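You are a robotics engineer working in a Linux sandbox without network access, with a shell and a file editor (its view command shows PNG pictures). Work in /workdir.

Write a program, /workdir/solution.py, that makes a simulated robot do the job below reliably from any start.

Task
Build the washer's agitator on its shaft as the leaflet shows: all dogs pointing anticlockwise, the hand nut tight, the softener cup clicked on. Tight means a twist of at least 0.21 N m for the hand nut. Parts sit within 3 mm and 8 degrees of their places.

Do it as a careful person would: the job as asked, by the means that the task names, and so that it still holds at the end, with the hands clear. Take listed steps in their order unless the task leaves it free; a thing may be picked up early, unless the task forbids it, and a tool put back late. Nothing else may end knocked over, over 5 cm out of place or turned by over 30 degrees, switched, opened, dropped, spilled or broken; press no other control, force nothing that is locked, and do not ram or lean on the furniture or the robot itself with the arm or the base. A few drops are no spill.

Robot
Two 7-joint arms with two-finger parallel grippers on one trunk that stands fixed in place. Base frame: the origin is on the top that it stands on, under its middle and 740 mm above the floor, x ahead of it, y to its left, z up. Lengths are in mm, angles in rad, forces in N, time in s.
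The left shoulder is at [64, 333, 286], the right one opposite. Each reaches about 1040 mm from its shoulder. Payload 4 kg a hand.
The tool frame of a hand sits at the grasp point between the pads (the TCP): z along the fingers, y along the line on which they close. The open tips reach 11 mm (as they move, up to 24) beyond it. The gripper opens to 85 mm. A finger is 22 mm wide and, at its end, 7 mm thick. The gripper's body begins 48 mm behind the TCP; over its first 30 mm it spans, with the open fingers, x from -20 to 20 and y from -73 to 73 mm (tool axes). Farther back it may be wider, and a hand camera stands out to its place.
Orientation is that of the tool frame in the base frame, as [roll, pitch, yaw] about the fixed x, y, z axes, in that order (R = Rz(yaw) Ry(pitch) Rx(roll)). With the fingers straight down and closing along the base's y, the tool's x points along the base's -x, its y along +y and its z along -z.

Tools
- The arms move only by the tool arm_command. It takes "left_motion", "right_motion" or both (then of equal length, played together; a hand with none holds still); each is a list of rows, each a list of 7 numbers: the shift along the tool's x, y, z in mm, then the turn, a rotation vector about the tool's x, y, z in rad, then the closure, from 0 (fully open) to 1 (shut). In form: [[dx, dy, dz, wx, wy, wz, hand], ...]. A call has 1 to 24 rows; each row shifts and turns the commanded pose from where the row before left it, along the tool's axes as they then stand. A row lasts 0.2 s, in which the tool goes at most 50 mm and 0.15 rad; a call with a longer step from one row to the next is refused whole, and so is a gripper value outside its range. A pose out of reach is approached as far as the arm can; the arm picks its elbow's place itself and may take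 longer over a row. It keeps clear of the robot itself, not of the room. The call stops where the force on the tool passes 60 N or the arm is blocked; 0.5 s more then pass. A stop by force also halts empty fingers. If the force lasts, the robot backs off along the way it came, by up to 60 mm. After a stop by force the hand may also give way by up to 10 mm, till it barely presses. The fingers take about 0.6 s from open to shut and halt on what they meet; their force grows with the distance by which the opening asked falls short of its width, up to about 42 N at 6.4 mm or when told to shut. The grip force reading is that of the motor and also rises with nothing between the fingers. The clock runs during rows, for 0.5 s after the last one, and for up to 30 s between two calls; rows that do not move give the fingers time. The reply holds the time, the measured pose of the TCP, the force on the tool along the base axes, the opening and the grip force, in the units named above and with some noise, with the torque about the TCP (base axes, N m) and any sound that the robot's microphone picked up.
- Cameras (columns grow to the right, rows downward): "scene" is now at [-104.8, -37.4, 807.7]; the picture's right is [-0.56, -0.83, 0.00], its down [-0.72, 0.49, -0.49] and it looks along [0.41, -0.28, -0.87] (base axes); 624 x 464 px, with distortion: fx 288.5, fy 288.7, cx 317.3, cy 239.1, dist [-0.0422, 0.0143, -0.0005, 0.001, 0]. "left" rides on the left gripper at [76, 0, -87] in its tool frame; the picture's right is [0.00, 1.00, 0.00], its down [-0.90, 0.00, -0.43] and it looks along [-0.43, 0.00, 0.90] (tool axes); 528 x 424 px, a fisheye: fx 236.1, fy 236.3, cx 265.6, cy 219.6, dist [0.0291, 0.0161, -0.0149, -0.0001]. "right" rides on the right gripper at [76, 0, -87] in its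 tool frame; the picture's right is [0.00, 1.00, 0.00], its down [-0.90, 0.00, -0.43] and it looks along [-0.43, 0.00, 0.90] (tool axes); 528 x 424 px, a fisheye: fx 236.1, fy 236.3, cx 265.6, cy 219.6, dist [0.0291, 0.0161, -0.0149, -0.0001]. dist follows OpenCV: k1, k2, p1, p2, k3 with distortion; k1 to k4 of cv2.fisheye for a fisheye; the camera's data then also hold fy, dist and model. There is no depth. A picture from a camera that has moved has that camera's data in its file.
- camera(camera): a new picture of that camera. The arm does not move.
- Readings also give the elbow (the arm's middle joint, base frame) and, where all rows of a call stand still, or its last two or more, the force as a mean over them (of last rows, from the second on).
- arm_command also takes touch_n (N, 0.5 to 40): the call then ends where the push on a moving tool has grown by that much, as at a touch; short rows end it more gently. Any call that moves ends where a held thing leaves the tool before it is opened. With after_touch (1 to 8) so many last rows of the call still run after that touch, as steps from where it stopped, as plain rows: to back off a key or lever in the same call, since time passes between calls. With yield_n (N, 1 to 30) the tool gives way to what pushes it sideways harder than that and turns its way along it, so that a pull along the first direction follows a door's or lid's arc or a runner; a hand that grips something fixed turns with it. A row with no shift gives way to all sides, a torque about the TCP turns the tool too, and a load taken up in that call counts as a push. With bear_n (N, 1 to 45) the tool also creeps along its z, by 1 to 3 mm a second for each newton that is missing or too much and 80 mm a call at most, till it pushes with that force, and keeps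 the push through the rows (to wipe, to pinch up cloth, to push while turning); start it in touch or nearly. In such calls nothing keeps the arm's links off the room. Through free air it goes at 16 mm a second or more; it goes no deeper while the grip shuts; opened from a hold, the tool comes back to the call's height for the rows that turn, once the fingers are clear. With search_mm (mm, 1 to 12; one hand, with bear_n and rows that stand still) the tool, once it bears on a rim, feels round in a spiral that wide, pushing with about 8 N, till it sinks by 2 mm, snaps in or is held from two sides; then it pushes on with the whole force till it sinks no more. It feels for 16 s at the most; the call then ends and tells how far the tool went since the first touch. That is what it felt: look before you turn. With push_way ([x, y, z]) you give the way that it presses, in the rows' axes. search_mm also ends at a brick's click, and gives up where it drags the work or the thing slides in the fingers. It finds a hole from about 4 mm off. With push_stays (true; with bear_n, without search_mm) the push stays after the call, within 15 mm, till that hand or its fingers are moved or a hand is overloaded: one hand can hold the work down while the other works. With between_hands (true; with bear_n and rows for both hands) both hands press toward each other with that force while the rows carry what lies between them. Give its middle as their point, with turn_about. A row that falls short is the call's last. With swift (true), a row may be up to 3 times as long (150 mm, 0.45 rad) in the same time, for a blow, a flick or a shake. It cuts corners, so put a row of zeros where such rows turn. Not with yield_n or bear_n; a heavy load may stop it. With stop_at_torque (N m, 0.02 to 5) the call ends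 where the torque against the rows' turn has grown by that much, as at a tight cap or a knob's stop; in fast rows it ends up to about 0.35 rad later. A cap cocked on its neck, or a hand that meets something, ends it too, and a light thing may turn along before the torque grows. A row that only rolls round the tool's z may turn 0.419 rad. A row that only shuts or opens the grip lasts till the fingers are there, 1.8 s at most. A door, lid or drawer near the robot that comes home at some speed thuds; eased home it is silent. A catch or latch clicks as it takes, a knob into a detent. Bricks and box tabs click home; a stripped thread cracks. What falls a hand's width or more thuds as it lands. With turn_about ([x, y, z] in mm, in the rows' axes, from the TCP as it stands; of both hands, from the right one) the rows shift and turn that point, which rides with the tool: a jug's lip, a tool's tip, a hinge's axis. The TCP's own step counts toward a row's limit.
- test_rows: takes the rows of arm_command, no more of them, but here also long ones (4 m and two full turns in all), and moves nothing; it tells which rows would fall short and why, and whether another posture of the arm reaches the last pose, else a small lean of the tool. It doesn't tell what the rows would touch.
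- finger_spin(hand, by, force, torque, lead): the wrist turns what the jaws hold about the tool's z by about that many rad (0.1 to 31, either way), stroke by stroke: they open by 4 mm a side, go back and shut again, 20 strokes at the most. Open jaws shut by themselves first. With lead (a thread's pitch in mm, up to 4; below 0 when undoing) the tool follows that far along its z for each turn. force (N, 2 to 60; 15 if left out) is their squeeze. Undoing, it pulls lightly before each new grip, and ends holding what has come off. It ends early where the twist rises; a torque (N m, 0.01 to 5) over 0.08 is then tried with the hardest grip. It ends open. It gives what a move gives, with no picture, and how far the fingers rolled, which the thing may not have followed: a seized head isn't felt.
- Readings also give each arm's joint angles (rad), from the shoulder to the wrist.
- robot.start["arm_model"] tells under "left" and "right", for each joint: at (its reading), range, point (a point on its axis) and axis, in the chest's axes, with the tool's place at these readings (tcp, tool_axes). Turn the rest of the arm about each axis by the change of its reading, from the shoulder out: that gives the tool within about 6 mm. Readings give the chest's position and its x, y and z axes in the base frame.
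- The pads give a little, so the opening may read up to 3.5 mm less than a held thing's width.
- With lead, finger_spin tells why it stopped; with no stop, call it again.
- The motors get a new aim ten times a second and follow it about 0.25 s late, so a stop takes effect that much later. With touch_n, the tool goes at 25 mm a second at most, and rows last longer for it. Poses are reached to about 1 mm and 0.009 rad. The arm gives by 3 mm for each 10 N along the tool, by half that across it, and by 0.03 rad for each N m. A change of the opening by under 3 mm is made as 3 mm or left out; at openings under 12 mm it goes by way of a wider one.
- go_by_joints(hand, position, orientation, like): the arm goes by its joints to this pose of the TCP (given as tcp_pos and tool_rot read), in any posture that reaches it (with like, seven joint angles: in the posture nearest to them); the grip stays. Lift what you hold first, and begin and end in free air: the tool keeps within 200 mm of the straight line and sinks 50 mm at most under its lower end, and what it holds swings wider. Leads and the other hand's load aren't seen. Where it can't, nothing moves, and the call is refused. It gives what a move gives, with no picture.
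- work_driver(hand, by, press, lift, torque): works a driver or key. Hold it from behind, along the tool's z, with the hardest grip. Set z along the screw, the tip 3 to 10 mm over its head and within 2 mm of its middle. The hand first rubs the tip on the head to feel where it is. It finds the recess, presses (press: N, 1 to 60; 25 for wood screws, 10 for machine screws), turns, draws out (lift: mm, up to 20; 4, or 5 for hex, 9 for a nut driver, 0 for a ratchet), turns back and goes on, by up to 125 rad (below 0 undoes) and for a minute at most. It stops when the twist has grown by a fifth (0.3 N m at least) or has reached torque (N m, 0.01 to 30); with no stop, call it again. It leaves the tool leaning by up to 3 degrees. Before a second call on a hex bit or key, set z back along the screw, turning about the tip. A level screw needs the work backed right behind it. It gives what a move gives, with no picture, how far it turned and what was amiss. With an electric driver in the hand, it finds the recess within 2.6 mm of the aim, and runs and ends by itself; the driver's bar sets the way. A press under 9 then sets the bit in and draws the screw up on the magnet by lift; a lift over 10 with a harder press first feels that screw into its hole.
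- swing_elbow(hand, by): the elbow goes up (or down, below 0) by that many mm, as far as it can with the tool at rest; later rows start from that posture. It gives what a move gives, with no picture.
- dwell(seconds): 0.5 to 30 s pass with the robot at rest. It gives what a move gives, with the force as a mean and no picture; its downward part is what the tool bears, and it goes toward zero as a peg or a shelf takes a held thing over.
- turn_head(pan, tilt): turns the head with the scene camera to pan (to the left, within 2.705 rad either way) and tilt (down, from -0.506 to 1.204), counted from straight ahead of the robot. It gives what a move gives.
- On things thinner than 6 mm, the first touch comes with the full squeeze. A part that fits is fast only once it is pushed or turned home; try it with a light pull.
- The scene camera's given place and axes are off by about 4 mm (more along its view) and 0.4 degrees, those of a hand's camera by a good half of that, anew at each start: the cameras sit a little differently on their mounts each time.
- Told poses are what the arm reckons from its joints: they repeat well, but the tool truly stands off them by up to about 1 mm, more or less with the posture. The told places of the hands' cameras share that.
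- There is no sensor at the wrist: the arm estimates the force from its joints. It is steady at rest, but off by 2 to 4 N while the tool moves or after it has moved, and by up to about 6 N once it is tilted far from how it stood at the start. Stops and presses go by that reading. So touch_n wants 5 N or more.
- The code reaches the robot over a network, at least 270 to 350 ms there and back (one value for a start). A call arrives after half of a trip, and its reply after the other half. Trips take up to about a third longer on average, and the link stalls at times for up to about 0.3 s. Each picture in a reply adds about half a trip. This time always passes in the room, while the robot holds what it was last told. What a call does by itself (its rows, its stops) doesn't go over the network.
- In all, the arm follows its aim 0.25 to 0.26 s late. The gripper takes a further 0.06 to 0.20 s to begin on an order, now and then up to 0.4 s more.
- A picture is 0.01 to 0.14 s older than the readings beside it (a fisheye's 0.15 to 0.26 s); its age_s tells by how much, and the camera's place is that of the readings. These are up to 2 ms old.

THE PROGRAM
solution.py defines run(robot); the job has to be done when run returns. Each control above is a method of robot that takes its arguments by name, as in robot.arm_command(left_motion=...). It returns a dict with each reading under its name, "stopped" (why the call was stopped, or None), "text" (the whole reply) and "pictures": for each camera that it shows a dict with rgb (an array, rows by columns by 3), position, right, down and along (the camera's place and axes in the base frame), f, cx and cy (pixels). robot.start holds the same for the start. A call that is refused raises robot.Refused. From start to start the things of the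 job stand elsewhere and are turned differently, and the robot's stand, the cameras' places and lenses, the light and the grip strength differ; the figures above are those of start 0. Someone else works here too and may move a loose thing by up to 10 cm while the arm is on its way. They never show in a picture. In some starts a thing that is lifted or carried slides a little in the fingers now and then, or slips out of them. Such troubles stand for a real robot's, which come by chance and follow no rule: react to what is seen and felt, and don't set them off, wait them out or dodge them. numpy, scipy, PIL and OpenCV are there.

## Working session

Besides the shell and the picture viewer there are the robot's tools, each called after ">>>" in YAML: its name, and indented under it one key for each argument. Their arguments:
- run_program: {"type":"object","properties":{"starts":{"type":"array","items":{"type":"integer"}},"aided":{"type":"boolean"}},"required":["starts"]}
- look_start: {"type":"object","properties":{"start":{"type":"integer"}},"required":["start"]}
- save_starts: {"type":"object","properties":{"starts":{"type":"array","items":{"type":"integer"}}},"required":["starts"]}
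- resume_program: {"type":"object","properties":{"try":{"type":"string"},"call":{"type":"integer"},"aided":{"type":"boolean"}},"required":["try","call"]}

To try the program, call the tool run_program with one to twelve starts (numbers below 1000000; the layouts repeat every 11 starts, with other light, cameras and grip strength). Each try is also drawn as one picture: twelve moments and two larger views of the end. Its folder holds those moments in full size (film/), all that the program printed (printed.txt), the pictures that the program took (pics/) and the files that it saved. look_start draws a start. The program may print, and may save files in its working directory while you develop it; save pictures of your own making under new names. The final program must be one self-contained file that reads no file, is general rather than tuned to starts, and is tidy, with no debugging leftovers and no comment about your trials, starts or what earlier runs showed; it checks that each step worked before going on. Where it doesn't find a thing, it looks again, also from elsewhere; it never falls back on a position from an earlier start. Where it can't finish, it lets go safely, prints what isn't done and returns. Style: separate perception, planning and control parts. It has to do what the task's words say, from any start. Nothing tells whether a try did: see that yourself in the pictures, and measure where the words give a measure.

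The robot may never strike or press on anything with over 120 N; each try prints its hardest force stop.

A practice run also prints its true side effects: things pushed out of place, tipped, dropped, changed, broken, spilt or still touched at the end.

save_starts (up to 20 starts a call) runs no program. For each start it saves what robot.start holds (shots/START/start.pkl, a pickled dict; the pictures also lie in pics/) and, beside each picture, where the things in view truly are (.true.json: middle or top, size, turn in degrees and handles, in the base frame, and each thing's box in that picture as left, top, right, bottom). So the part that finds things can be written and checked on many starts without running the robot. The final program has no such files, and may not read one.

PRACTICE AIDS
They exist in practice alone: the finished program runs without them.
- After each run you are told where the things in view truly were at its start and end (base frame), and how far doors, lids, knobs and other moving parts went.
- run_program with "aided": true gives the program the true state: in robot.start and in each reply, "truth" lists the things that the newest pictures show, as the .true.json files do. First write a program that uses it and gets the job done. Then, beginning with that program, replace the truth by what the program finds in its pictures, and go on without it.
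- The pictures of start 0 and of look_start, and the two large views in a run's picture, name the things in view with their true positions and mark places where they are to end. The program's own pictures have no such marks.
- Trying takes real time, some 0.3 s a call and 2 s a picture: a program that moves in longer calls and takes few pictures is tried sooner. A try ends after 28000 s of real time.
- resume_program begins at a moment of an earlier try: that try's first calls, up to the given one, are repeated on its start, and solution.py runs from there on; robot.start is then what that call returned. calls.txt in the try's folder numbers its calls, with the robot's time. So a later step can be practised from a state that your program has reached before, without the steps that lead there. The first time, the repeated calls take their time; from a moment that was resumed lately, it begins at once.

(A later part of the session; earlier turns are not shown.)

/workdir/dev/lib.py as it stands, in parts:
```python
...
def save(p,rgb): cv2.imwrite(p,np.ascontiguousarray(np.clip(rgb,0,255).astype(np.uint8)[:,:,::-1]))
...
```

>>> run_program:
  starts: [129,130,131,132,133,134,135,136,137,138,139,140]

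```text
start 129: the program ran to its end; ended at 935 s after 413 calls; force stops 0; side effects: none; picture: runs/058_start129/film.png
truly, at the start (base frame, mm): vaned base middle [206.0, -544.0, 83.0], turned 99.0 degrees; thrust ring middle [394.0, -278.0, 4.0], turned 162.0 degrees; spiral auger middle [193.0, -77.0, 47.0], turned -73.0 degrees; drive cam middle [357.0, -29.0, 12.0], turned 16.0 degrees; agitator dog middle [396.0, -152.0, 9.0], turned -62.0 degrees; agitator dog middle [334.0, 75.0, 9.0], turned -130.0 degrees; agitator dog middle [311.0, 136.0, 9.0], turned -62.0 degrees; agitator dog middle [68.0, -62.0, 9.0], turned 179.0 degrees; dog retainer middle [395.0, -461.0, 8.0], turned -153.0 degrees; hand nut middle [402.0, 168.0, 9.0], turned 115.0 degrees; softener cup middle [122.0, 194.0, 48.0], turned 62.0 degrees
truly, at the end (base frame, mm): vaned base middle [200.0, -250.0, 95.0], turned -180.0 degrees; spiral auger middle [200.0, -250.0, 144.0], turned -116.0 degrees; agitator dog middle [169.0, -258.0, 192.0], turned 178.0 degrees; hand nut middle [200.0, -250.0, 226.0], turned 53.0 degrees; softener cup middle [200.0, -250.0, 232.0], turned 32.0 degrees
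The agitator is built.

start 130: the program ran to its end; ended at 1112 s after 464 calls; force stops 0; side effects: none; picture: runs/058_start130/film.png
truly, at the start (base frame, mm): vaned base middle [165.0, -526.0, 83.0], turned 177.0 degrees; thrust ring middle [399.0, -286.0, 4.0], turned 17.0 degrees; spiral auger middle [152.0, -24.0, 47.0], turned 95.0 degrees; drive cam middle [340.0, -35.0, 12.0], turned -62.0 degrees; agitator dog middle [357.0, 105.0, 9.0], turned -8.0 degrees; agitator dog middle [348.0, 179.0, 9.0], turned -146.0 degrees; agitator dog middle [356.0, -121.0, 9.0], turned -49.0 degrees; agitator dog middle [278.0, 79.0, 9.0], turned 50.0 degrees; dog retainer middle [357.0, -398.0, 8.0], turned 16.0 degrees; hand nut middle [381.0, -209.0, 9.0], turned 174.0 degrees; softener cup middle [180.0, 170.0, 48.0], turned 15.0 degrees
truly, at the end (base frame, mm): vaned base middle [200.0, -250.0, 95.0], turned -90.0 degrees; thrust ring middle [200.0, -249.0, 93.0], turned 40.0 degrees; spiral auger middle [200.0, -250.0, 144.0], turned 66.0 degrees; drive cam middle [201.0, -250.0, 189.0], turned -90.0 degrees; agitator dog middle [169.0, -258.0, 192.0], turned 180.0 degrees; agitator dog middle [193.0, -219.0, 192.0], turned 91.0 degrees; agitator dog middle [207.0, -282.0, 192.0], turned -92.0 degrees; agitator dog middle [231.0, -243.0, 192.0], turned 1.0 degrees; dog retainer middle [200.0, -250.0, 209.0], turned 61.0 degrees; hand nut middle [200.0, -250.0, 226.0], turned 158.0 degrees; softener cup middle [200.0, -250.0, 232.0], turned -30.0 degrees
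Trying again: the fingers did not close on the dog.
The agitator is built.

start 131: the program ran to its end; ended at 1236 s after 516 calls; force stops 0; side effects: none; picture: runs/058_start131/film.png
truly, at the start (base frame, mm): vaned base middle [188.0, -579.0, 83.0], turned 164.0 degrees; thrust ring middle [395.0, -275.0, 4.0], turned 166.0 degrees; spiral auger middle [140.0, -3.0, 47.0], turned 89.0 degrees; drive cam middle [363.0, -62.0, 12.0], turned 166.0 degrees; agitator dog middle [359.0, 147.0, 9.0], turned 24.0 degrees; agitator dog middle [261.0, 37.0, 9.0], turned 40.0 degrees; agitator dog middle [282.0, 158.0, 9.0], turned 56.0 degrees; agitator dog middle [206.0, -101.0, 9.0], turned 94.0 degrees; dog retainer middle [403.0, -519.0, 8.0], turned -129.0 degrees; hand nut middle [272.0, -56.0, 9.0], turned -70.0 degrees; softener cup middle [121.0, 194.0, 48.0], turned 163.0 degrees
truly, at the end (base frame, mm): vaned base middle [200.0, -250.0, 95.0], turned -91.0 degrees; thrust ring middle [201.0, -250.0, 93.0], turned -179.0 degrees; spiral auger middle [201.0, -250.0, 144.0], turned 45.0 degrees; drive cam middle [201.0, -251.0, 189.0], turned 180.0 degrees; agitator dog middle [207.0, -282.0, 192.0], turned -91.0 degrees; agitator dog middle [231.0, -243.0, 192.0], turned 3.0 degrees; agitator dog middle [169.0, -258.0, 192.0], turned 180.0 degrees; agitator dog middle [193.0, -219.0, 192.0], turned 91.0 degrees; dog retainer middle [199.0, -250.0, 209.0], turned -69.0 degrees; hand nut middle [200.0, -250.0, 226.0], turned -112.0 degrees; softener cup middle [201.0, -250.0, 232.0], turned 133.0 degrees
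Trying again: the fingers did not close on the drive cam.
Trying again: the part slipped out of the fingers.
The agitator is built.

start 132: the program ran to its end; ended at 1407 s after 556 calls; force stops 0; side effects: none; picture: runs/058_start132/film.png
truly, at the start (base frame, mm): vaned base middle [171.0, -612.0, 83.0], turned 70.0 degrees; thrust ring middle [323.0, -410.0, 4.0], turned 33.0 degrees; spiral auger middle [165.0, -35.0, 47.0], turned 94.0 degrees; drive cam middle [321.0, -46.0, 12.0], turned 97.0 degrees; agitator dog middle [68.0, 118.0, 9.0], turned 15.0 degrees; agitator dog middle [386.0, -222.0, 9.0], turned -106.0 degrees; agitator dog middle [311.0, 223.0, 9.0], turned 51.0 degrees; agitator dog middle [416.0, -110.0, 9.0], turned -92.0 degrees; dog retainer middle [378.0, -551.0, 8.0], turned -159.0 degrees; hand nut middle [401.0, -276.0, 9.0], turned -53.0 degrees; softener cup middle [417.0, 99.0, 48.0], turned 148.0 degrees
truly, at the end (base frame, mm): vaned base middle [201.0, -250.0, 95.0], turned 180.0 degrees; thrust ring middle [201.0, -250.0, 93.0], turned 103.0 degrees; spiral auger middle [200.0, -251.0, 144.0], turned 65.0 degrees; drive cam middle [200.0, -251.0, 189.0], turned 90.0 degrees; agitator dog middle [193.0, -219.0, 192.0], turned 91.0 degrees; agitator dog middle [169.0, -258.0, 192.0], turned 179.0 degrees; agitator dog middle [231.0, -243.0, 192.0], turned 1.0 degrees; agitator dog middle [207.0, -282.0, 192.0], turned -91.0 degrees; dog retainer middle [200.0, -251.0, 209.0], turned -105.0 degrees; hand nut middle [200.0, -250.0, 226.0], turned -67.0 degrees; softener cup middle [200.0, -251.0, 232.0], turned 133.0 degrees
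Trying again: the part slipped out of the fingers.
The agitator is built.

start 133: the program ran to its end; ended at 1049 s after 486 calls; force stops 0; side effects: none; picture: runs/058_start133/film.png
truly, at the start (base frame, mm): vaned base middle [187.0, -560.0, 83.0], turned 75.0 degrees; thrust ring middle [404.0, -223.0, 4.0], turned 0.0 degrees; spiral auger middle [136.0, 12.0, 47.0], turned 93.0 degrees; drive cam middle [366.0, -56.0, 12.0], turned -138.0 degrees; agitator dog middle [388.0, 173.0, 9.0], turned -22.0 degrees; agitator dog middle [234.0, -29.0, 9.0], turned 180.0 degrees; agitator dog middle [318.0, 114.0, 9.0], turned -21.0 degrees; agitator dog middle [430.0, -154.0, 9.0], turned 163.0 degrees; dog retainer middle [379.0, -556.0, 8.0], turned 21.0 degrees; hand nut middle [379.0, 95.0, 9.0], turned -67.0 degrees; softener cup middle [201.0, 236.0, 48.0], turned -74.0 degrees
truly, at the end (base frame, mm): vaned base middle [201.0, -250.0, 95.0], turned 180.0 degrees; thrust ring middle [201.0, -249.0, 93.0], turned 12.0 degrees; spiral auger middle [200.0, -251.0, 144.0], turned 47.0 degrees; drive cam middle [201.0, -251.0, 189.0], turned 180.0 degrees; agitator dog middle [231.0, -243.0, 192.0], turned 3.0 degrees; agitator dog middle [194.0, -219.0, 192.0], turned 91.0 degrees; agitator dog middle [208.0, -281.0, 192.0], turned -87.0 degrees; agitator dog middle [169.0, -258.0, 192.0], turned 179.0 degrees; dog retainer middle [199.0, -250.0, 209.0], turned 80.0 degrees; hand nut middle [200.0, -250.0, 226.0], turned -124.0 degrees; softener cup middle [200.0, -251.0, 232.0], turned -119.0 degrees
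Trying again: the fingers did not close on the auger.
Trying again: the dog is not seen in its seat.
The agitator is built.

start 134: the program ran to its end; ended at 922 s after 406 calls; force stops 0; side effects: none; picture: runs/058_start134/film.png
truly, at the start (base frame, mm): vaned base middle [196.0, -531.0, 83.0], turned -179.0 degrees; thrust ring middle [377.0, -250.0, 4.0], turned 72.0 degrees; spiral auger middle [242.0, 17.0, 47.0], turned 91.0 degrees; drive cam middle [407.0, -9.0, 12.0], turned 87.0 degrees; agitator dog middle [390.0, -125.0, 9.0], turned -91.0 degrees; agitator dog middle [317.0, -77.0, 9.0], turned 88.0 degrees; agitator dog middle [25.0, -208.0, 9.0], turned 118.0 degrees; agitator dog middle [358.0, 93.0, 9.0], turned 139.0 degrees; dog retainer middle [367.0, -479.0, 8.0], turned -154.0 degrees; hand nut middle [410.0, -346.0, 9.0], turned -134.0 degrees; softener cup middle [140.0, 195.0, 48.0], turned 142.0 degrees
truly, at the end (base frame, mm): vaned base middle [200.0, -250.0, 95.0], turned -90.0 degrees; spiral auger middle [201.0, -250.0, 144.0], turned 61.0 degrees; agitator dog middle [230.0, -242.0, 192.0], turned 0.0 degrees; softener cup middle [201.0, -250.0, 232.0], turned 97.0 degrees
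The agitator is built.

start 135: the program ran to its end; ended at 867 s after 387 calls; force stops 0; side effects: none; picture: runs/058_start135/film.png
truly, at the start (base frame, mm): vaned base middle [165.0, -663.0, 83.0], turned 125.0 degrees; thrust ring middle [410.0, -284.0, 4.0], turned 130.0 degrees; spiral auger middle [143.0, -9.0, 47.0], turned 75.0 degrees; drive cam middle [375.0, -30.0, 12.0], turned -21.0 degrees; agitator dog middle [420.0, 94.0, 9.0], turned -39.0 degrees; agitator dog middle [341.0, 123.0, 9.0], turned 106.0 degrees; agitator dog middle [249.0, -42.0, 9.0], turned 9.0 degrees; agitator dog middle [392.0, 185.0, 9.0], turned -180.0 degrees; dog retainer middle [387.0, -425.0, 8.0], turned 17.0 degrees; hand nut middle [390.0, -169.0, 9.0], turned -172.0 degrees; softener cup middle [8.0, 138.0, 48.0], turned 0.0 degrees
truly, at the end (base frame, mm): vaned base middle [200.0, -250.0, 95.0], turned -90.0 degrees; thrust ring middle [200.0, -249.0, 93.0], turned 142.0 degrees; spiral auger middle [200.0, -250.0, 144.0], turned 30.0 degrees; drive cam middle [199.0, -250.0, 189.0], turned 0.0 degrees; agitator dog middle [207.0, -281.0, 192.0], turned -90.0 degrees; agitator dog middle [168.0, -257.0, 192.0], turned -178.0 degrees; agitator dog middle [231.0, -242.0, 192.0], turned -1.0 degrees; agitator dog middle [193.0, -218.0, 192.0], turned 89.0 degrees; dog retainer middle [200.0, -250.0, 209.0], turned 62.0 degrees; hand nut middle [200.0, -250.0, 226.0], turned 159.0 degrees; softener cup middle [200.0, -250.0, 232.0], turned -60.0 degrees
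The agitator is built.

start 136: the program ran to its end; ended at 34 s after 12 calls; force stops 0; side effects: none; picture: runs/058_start136/film.png
truly, at the start (base frame, mm): vaned base middle [65.0, -567.0, 83.0], turned 93.0 degrees; thrust ring middle [305.0, -302.0, 4.0], turned -108.0 degrees; spiral auger middle [161.0, 14.0, 47.0], turned 72.0 degrees; drive cam middle [303.0, -87.0, 12.0], turned 97.0 degrees; agitator dog middle [63.0, -100.0, 9.0], turned 55.0 degrees; agitator dog middle [-93.0, 27.0, 9.0], turned -16.0 degrees; agitator dog middle [265.0, -215.0, 9.0], turned -9.0 degrees; agitator dog middle [298.0, 6.0, 9.0], turned -74.0 degrees; dog retainer middle [292.0, -452.0, 8.0], turned -13.0 degrees; hand nut middle [133.0, -418.0, 9.0], turned -68.0 degrees; softener cup middle [233.0, 166.0, 48.0], turned 179.0 degrees
truly, at the end (base frame, mm): vaned base middle [65.0, -567.0, 83.0], turned 93.0 degrees; thrust ring middle [305.0, -302.0, 4.0], turned -108.0 degrees; spiral auger middle [161.0, 14.0, 47.0], turned 72.0 degrees; drive cam middle [303.0, -87.0, 12.0], turned 97.0 degrees; agitator dog middle [63.0, -100.0, 9.0], turned 55.0 degrees; agitator dog middle [265.0, -215.0, 9.0], turned -9.0 degrees; agitator dog middle [298.0, 6.0, 9.0], turned -74.0 degrees; dog retainer middle [292.0, -452.0, 8.0], turned -13.0 degrees; hand nut middle [133.0, -418.0, 9.0], turned -68.0 degrees; softener cup middle [233.0, 166.0, 48.0], turned 179.0 degrees
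Stopped: an arm's foot stands where the vaned base has to go. Not mounted: vaned base, thrust ring, auger, drive cam, dog, dog, dog, dog, retainer, hand nut, softener cup.

start 137: the program ran to its end; ended at 850 s after 375 calls; force stops 0; side effects: none; picture: runs/058_start137/film.png
truly, at the start (base frame, mm): vaned base middle [205.0, -593.0, 83.0], turned -146.0 degrees; thrust ring middle [360.0, -354.0, 4.0], turned 2.0 degrees; spiral auger middle [130.0, -38.0, 47.0], turned 87.0 degrees; drive cam middle [361.0, -70.0, 12.0], turned -74.0 degrees; agitator dog middle [320.0, 158.0, 9.0], turned -22.0 degrees; agitator dog middle [233.0, -72.0, 9.0], turned 1.0 degrees; agitator dog middle [368.0, -268.0, 9.0], turned 170.0 degrees; agitator dog middle [234.0, -115.0, 9.0], turned 99.0 degrees; dog retainer middle [428.0, -520.0, 8.0], turned 14.0 degrees; hand nut middle [402.0, -169.0, 9.0], turned -39.0 degrees; softener cup middle [165.0, 180.0, 48.0], turned -9.0 degrees
truly, at the end (base frame, mm): vaned base middle [200.0, -250.0, 95.0], turned -90.0 degrees; thrust ring middle [201.0, -249.0, 93.0], turned 33.0 degrees; spiral auger middle [201.0, -250.0, 144.0], turned 43.0 degrees; drive cam middle [200.0, -250.0, 189.0], turned -91.0 degrees; agitator dog middle [207.0, -282.0, 192.0], turned -93.0 degrees; agitator dog middle [232.0, -243.0, 192.0], turned -3.0 degrees; agitator dog middle [194.0, -219.0, 192.0], turned 90.0 degrees; agitator dog middle [169.0, -257.0, 192.0], turned 179.0 degrees; dog retainer middle [199.0, -250.0, 209.0], turned 74.0 degrees; hand nut middle [200.0, -250.0, 226.0], turned -71.0 degrees; softener cup middle [201.0, -250.0, 232.0], turned -54.0 degrees
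The agitator is built.

start 138: the program ran to its end; ended at 1444 s after 597 calls; force stops 0; side effects: none; picture: runs/058_start138/film.png
truly, at the start (base frame, mm): vaned base middle [197.0, -617.0, 83.0], turned -38.0 degrees; thrust ring middle [399.0, -327.0, 4.0], turned 79.0 degrees; spiral auger middle [60.0, 146.0, 47.0], turned 24.0 degrees; drive cam middle [312.0, -41.0, 12.0], turned -152.0 degrees; agitator dog middle [393.0, -179.0, 9.0], turned -138.0 degrees; agitator dog middle [406.0, -39.0, 9.0], turned -32.0 degrees; agitator dog middle [379.0, -224.0, 9.0], turned 121.0 degrees; agitator dog middle [318.0, 133.0, 9.0], turned -94.0 degrees; dog retainer middle [406.0, -446.0, 8.0], turned -12.0 degrees; hand nut middle [82.0, -74.0, 9.0], turned -141.0 degrees; softener cup middle [221.0, 105.0, 48.0], turned -10.0 degrees
truly, at the end (base frame, mm): vaned base middle [200.0, -250.0, 95.0], turned 87.0 degrees; spiral auger middle [200.0, -251.0, 144.0], turned -36.0 degrees; hand nut middle [200.0, -250.0, 226.0], turned -131.0 degrees; softener cup middle [200.0, -251.0, 232.0], turned -53.0 degrees
Trying again: the fingers did not close on the dog.
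Trying again: the part slipped out of the fingers.
The agitator is built.

start 139: the program ran to its end; ended at 891 s after 401 calls; force stops 0; side effects: none; picture: runs/058_start139/film.png
truly, at the start (base frame, mm): vaned base middle [182.0, -548.0, 83.0], turned 146.0 degrees; thrust ring middle [391.0, -313.0, 4.0], turned 47.0 degrees; spiral auger middle [193.0, 15.0, 47.0], turned 82.0 degrees; drive cam middle [408.0, 29.0, 12.0], turned -17.0 degrees; agitator dog middle [358.0, -75.0, 9.0], turned -13.0 degrees; agitator dog middle [355.0, 164.0, 9.0], turned 73.0 degrees; agitator dog middle [209.0, 170.0, 9.0], turned 32.0 degrees; agitator dog middle [393.0, 227.0, 9.0], turned 38.0 degrees; dog retainer middle [396.0, -447.0, 8.0], turned 124.0 degrees; hand nut middle [314.0, 41.0, 9.0], turned 133.0 degrees; softener cup middle [114.0, 170.0, 48.0], turned -19.0 degrees
truly, at the end (base frame, mm): vaned base middle [200.0, -250.0, 95.0], turned -90.0 degrees; thrust ring middle [201.0, -250.0, 93.0], turned 72.0 degrees; spiral auger middle [200.0, -250.0, 144.0], turned 36.0 degrees; drive cam middle [201.0, -251.0, 189.0], turned 0.0 degrees; agitator dog middle [208.0, -282.0, 192.0], turned -91.0 degrees; agitator dog middle [193.0, -219.0, 192.0], turned 91.0 degrees; agitator dog middle [168.0, -258.0, 192.0], turned 177.0 degrees; agitator dog middle [232.0, -243.0, 192.0], turned -1.0 degrees; dog retainer middle [199.0, -250.0, 209.0], turned 168.0 degrees; hand nut middle [200.0, -250.0, 226.0], turned 144.0 degrees; softener cup middle [200.0, -250.0, 232.0], turned -67.0 degrees
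The agitator is built.

start 140: the program ran to its end; ended at 978 s after 430 calls; force stops 0; side effects: none; picture: runs/058_start140/film.png
truly, at the start (base frame, mm): vaned base middle [206.0, -544.0, 83.0], turned 99.0 degrees; thrust ring middle [394.0, -278.0, 4.0], turned 162.0 degrees; spiral auger middle [193.0, -77.0, 47.0], turned -73.0 degrees; drive cam middle [357.0, -29.0, 12.0], turned 16.0 degrees; agitator dog middle [396.0, -152.0, 9.0], turned -62.0 degrees; agitator dog middle [334.0, 75.0, 9.0], turned -130.0 degrees; agitator dog middle [311.0, 136.0, 9.0], turned -63.0 degrees; agitator dog middle [68.0, -62.0, 9.0], turned 179.0 degrees; dog retainer middle [395.0, -461.0, 8.0], turned -153.0 degrees; hand nut middle [402.0, 168.0, 9.0], turned 115.0 degrees; softener cup middle [122.0, 194.0, 48.0], turned 62.0 degrees
truly, at the end (base frame, mm): vaned base middle [200.0, -250.0, 95.0], turned 180.0 degrees; spiral auger middle [200.0, -250.0, 144.0], turned -117.0 degrees; agitator dog middle [169.0, -258.0, 192.0], turned 180.0 degrees; hand nut middle [200.0, -250.0, 226.0], turned 49.0 degrees; softener cup middle [200.0, -250.0, 232.0], turned 32.0 degrees
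The agitator is built.
```

```bash
cd /workdir && md5sum solution.py && wc -l solution.py && ls runs | tail -15 && ls runs/058_start138
```

```text
030c91b6e0ae8278b430f2d514c30138  solution.py
2067 solution.py
057_start126
057_start127
057_start128
058_start129
058_start130
058_start131
058_start132
058_start133
058_start134
058_start135
058_start136
058_start137
058_start138
058_start139
058_start140
calls.txt
film
film.png
pics
printed.txt
solution.py
```

View /workdir/runs/058_start138/film.png

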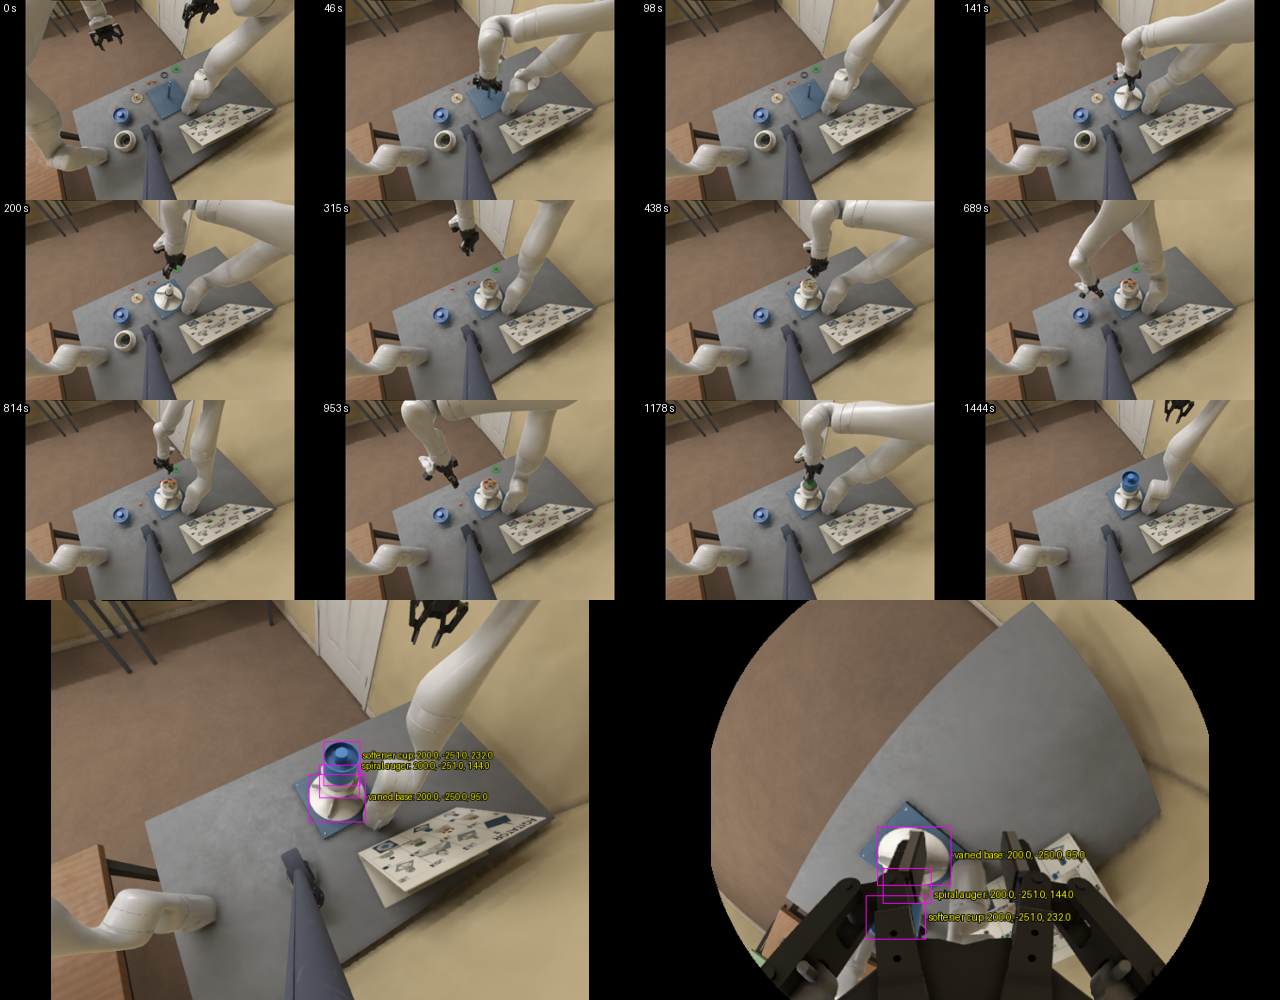

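View /workdir/runs/058_start134/film.png

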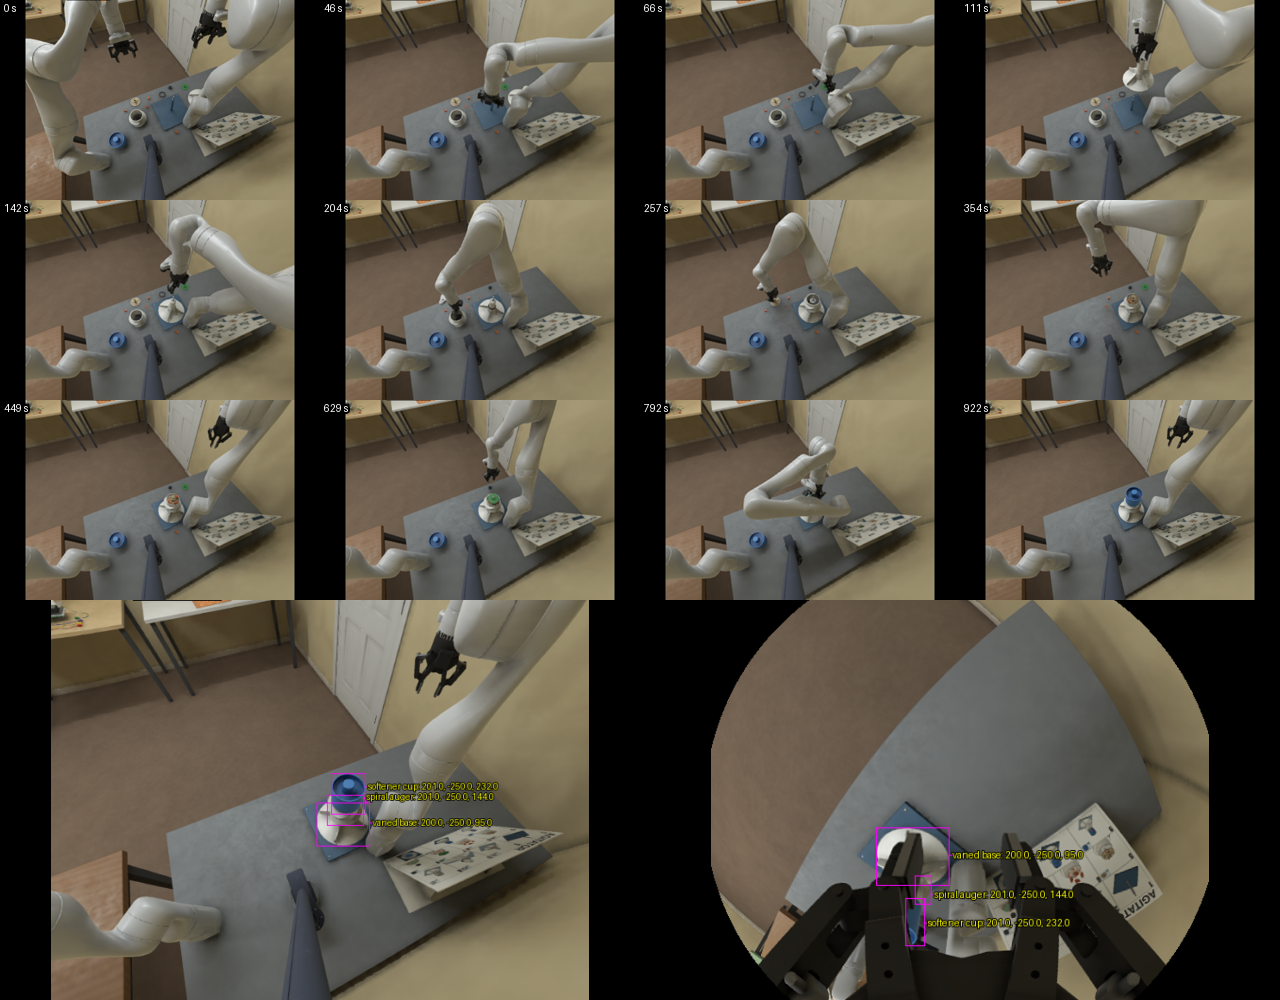

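```bash
cd /workdir && for s in 129 134 136 138 140; do echo "== $s"; cat runs/058_start$s/printed.txt | tail -30; done; md5sum runs/058_start138/solution.py
```

```text
== 129
The agitator is built.
== 134
The agitator is built.
== 136
Stopped: an arm's foot stands where the vaned base has to go. Not mounted: vaned base, thrust ring, auger, drive cam, dog, dog, dog, dog, retainer, hand nut, softener cup.
== 138
Trying again: the fingers did not close on the dog.
Trying again: the part slipped out of the fingers.
The agitator is built.
== 140
The agitator is built.
030c91b6e0ae8278b430f2d514c30138  runs/058_start138/solution.py
```

```bash
cd /workdir && for s in 129 134 138 140; do echo "== $s: $(ls runs/058_start$s/pics/*.png | wc -l) pics"; ls runs/058_start$s/pics/*.png | xargs -n1 basename | tr '\n' ' '; echo; grep -n -i -E "finger_spin|click" runs/058_start$s/calls.txt | cut -c1-260 | tail -8; done
```

```text
== 129: 58 pics
000_left.png 000_right.png 000_scene.png 007_right.png 011_right.png 015_right.png 022_right.png 028_right.png 035_right.png 041_right.png 047_right.png 058_right.png 068_right.png 075_right.png 091_right.png 099_right.png 109_right.png 114_right.png 125_right.png 133_right.png 143_right.png 148_right.png 161_right.png 169_right.png 179_right.png 184_right.png 192_right.png 200_right.png 209_right.png 213_right.png 220_right.png 228_right.png 236_right.png 242_right.png 254_right.png 262_right.png 271_right.png 276_right.png 282_right.png 293_left.png 316_right.png 327_right.png 332_right.png 341_right.png 346_right.png 354_right.png 362_right.png 367_right.png 378_right.png 383_right.png 390_right.png 399_right.png 404_right.png 426_right.png 433_right.png 441_right.png 447_right.png 461_right.png 
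368:368 740.1 s finger_spin
370:370 813.5 s finger_spin
372:372 861.5 s finger_spin
== 134: 59 pics
000_left.png 000_right.png 000_scene.png 007_right.png 011_right.png 015_right.png 022_right.png 028_right.png 035_right.png 041_right.png 047_right.png 058_right.png 069_right.png 075_right.png 089_right.png 098_right.png 107_right.png 112_right.png 119_right.png 127_right.png 136_right.png 142_right.png 154_right.png 162_right.png 173_right.png 179_right.png 189_right.png 197_right.png 207_right.png 212_right.png 221_right.png 229_right.png 237_right.png 242_right.png 248_right.png 256_right.png 264_right.png 270_right.png 276_right.png 286_left.png 311_right.png 319_right.png 324_right.png 331_right.png 336_right.png 344_right.png 352_right.png 357_right.png 368_right.png 373_right.png 380_right.png 389_right.png 394_right.png 399_right.png 419_right.png 426_right.png 434_right.png 440_right.png 454_right.png 
361:361 731.4 s finger_spin
363:363 792.1 s finger_spin
365:365 847.8 s finger_spin
== 138: 83 pics
000_left.png 000_right.png 000_scene.png 007_right.png 011_right.png 015_right.png 022_right.png 028_right.png 035_right.png 041_right.png 047_right.png 058_right.png 069_right.png 076_right.png 093_right.png 102_right.png 111_right.png 117_right.png 130_right.png 139_right.png 148_right.png 155_right.png 163_right.png 171_right.png 180_right.png 184_right.png 197_right.png 205_right.png 217_right.png 223_right.png 230_right.png 237_right.png 243_right.png 255_right.png 261_right.png 273_right.png 281_right.png 288_right.png 294_right.png 301_right.png 309_right.png 315_right.png 321_right.png 329_right.png 335_right.png 342_right.png 348_right.png 356_right.png 364_right.png 369_right.png 376_right.png 382_right.png 392_right.png 414_right.png 421_right.png 427_right.png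 433_right.png 444_right.png 448_right.png 455_right.png 462_right.png 469_right.png 475_right.png 482_right.png 493_right.png 498_right.png 510_right.png 516_right.png 523_right.png 531_right.png 536_right.png 541_right.png 547_right.png 556_left.png 578_right.png 586_right.png 590_right.png 601_right.png 621_right.png 628_right.png 636_right.png 641_right.png 654_right.png 
553:553 1258.4 s finger_spin
555:555 1319.2 s finger_spin
557:557 1374.1 s finger_spin
== 140: 64 pics
000_left.png 000_right.png 000_scene.png 007_right.png 011_right.png 015_right.png 022_right.png 028_right.png 035_right.png 041_right.png 047_right.png 058_right.png 069_right.png 075_right.png 086_right.png 094_right.png 106_right.png 111_right.png 123_right.png 131_right.png 140_right.png 145_right.png 152_right.png 159_right.png 168_right.png 174_right.png 180_right.png 188_right.png 197_right.png 201_right.png 211_right.png 219_right.png 230_right.png 235_right.png 243_right.png 250_right.png 259_right.png 265_right.png 277_right.png 287_left.png 310_right.png 319_right.png 324_right.png 332_right.png 338_right.png 343_right.png 348_right.png 364_right.png 370_right.png 372_right.png 377_right.png 385_right.png 393_right.png 399_right.png 406_right.png 411_right.png 418_right.png 427_right.png 432_right.png 447_right.png 455_right.png 463_right.png 468_right.png 478_right.png 
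390:390 794.4 s finger_spin
392:392 867.9 s finger_spin
394:394 908.5 s finger_spin
```

```bash
cd /workdir && cat > tmp/last_check.py <<'EOF'
from PIL import Image, ImageDraw
sel={129:['276','282','316','332','346','367','378'],134:['270','276','311','324','336','357','368'],138:['498','510','516','536','541','547','578'],140:['265','277','310','324','348','377','399']}
W,H=264,212
im=Image.new('RGB',(W*7,H*4))
for r,(s,l) in enumerate(sel.items()):
    for c,n in enumerate(l):
        p=Image.open(f'runs/058_start{s}/pics/{n}_right.png').convert('RGB').resize((W,H))
        ImageDraw.Draw(p).text((2,2),f'{s}/{n}',fill='yellow')
        im.paste(p,(c*W,r*H))
im.save('tmp/last_check.png')
EOF
python3 tmp/last_check.py
```

```text
(no output)
```

View /workdir/tmp/last_check.png

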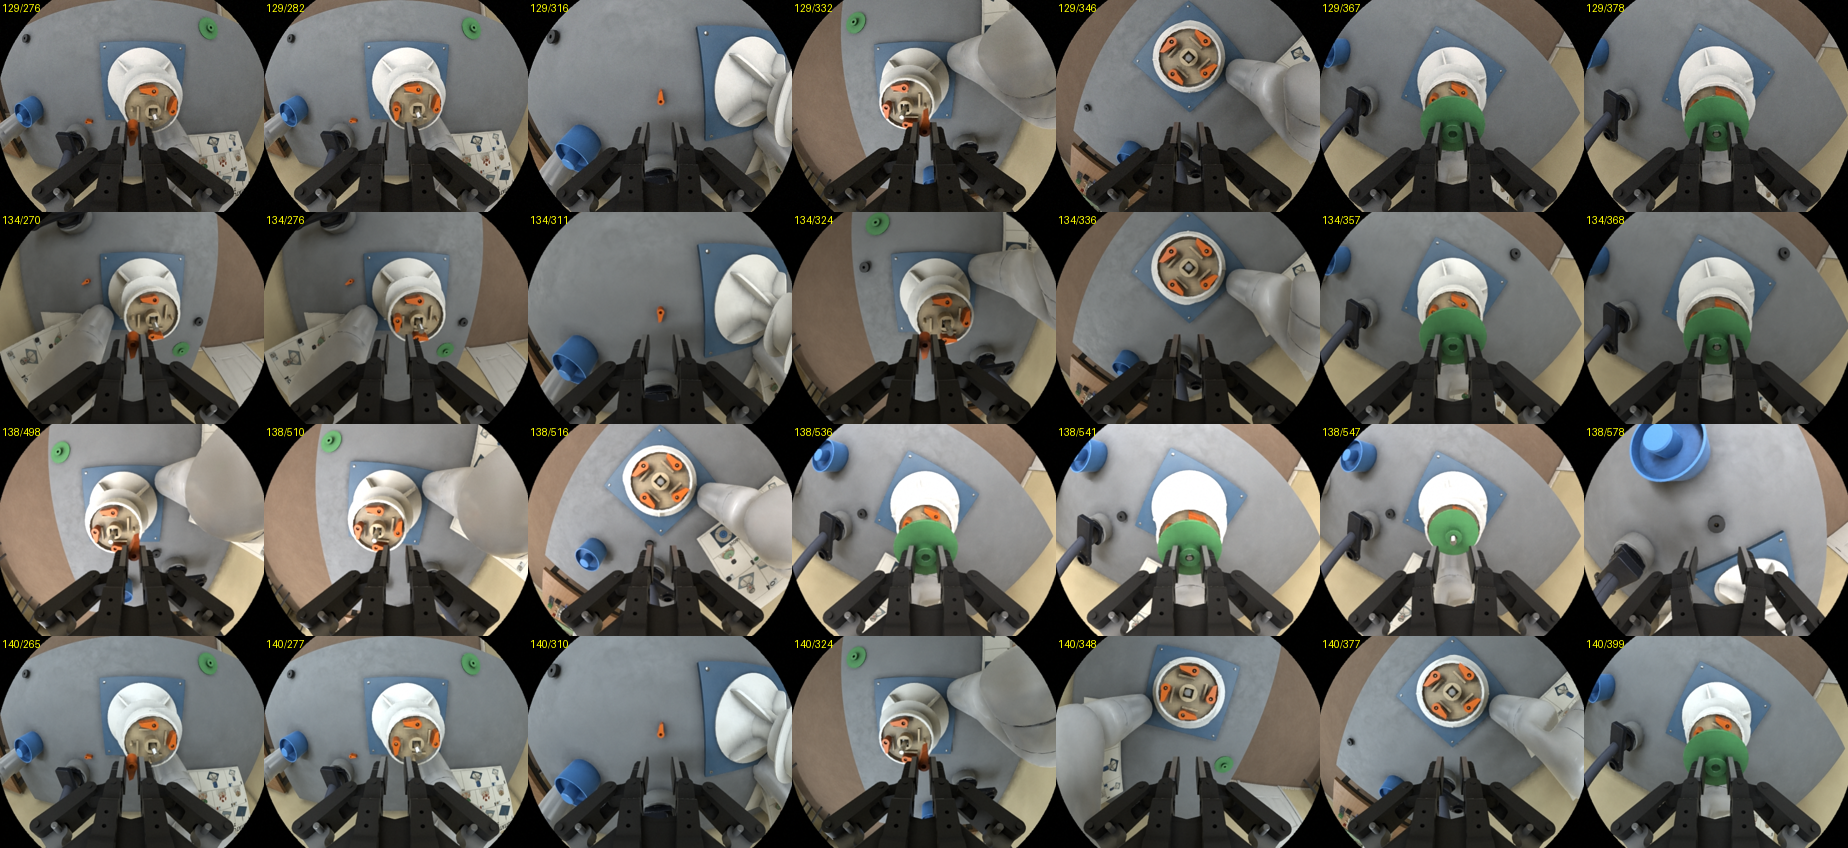

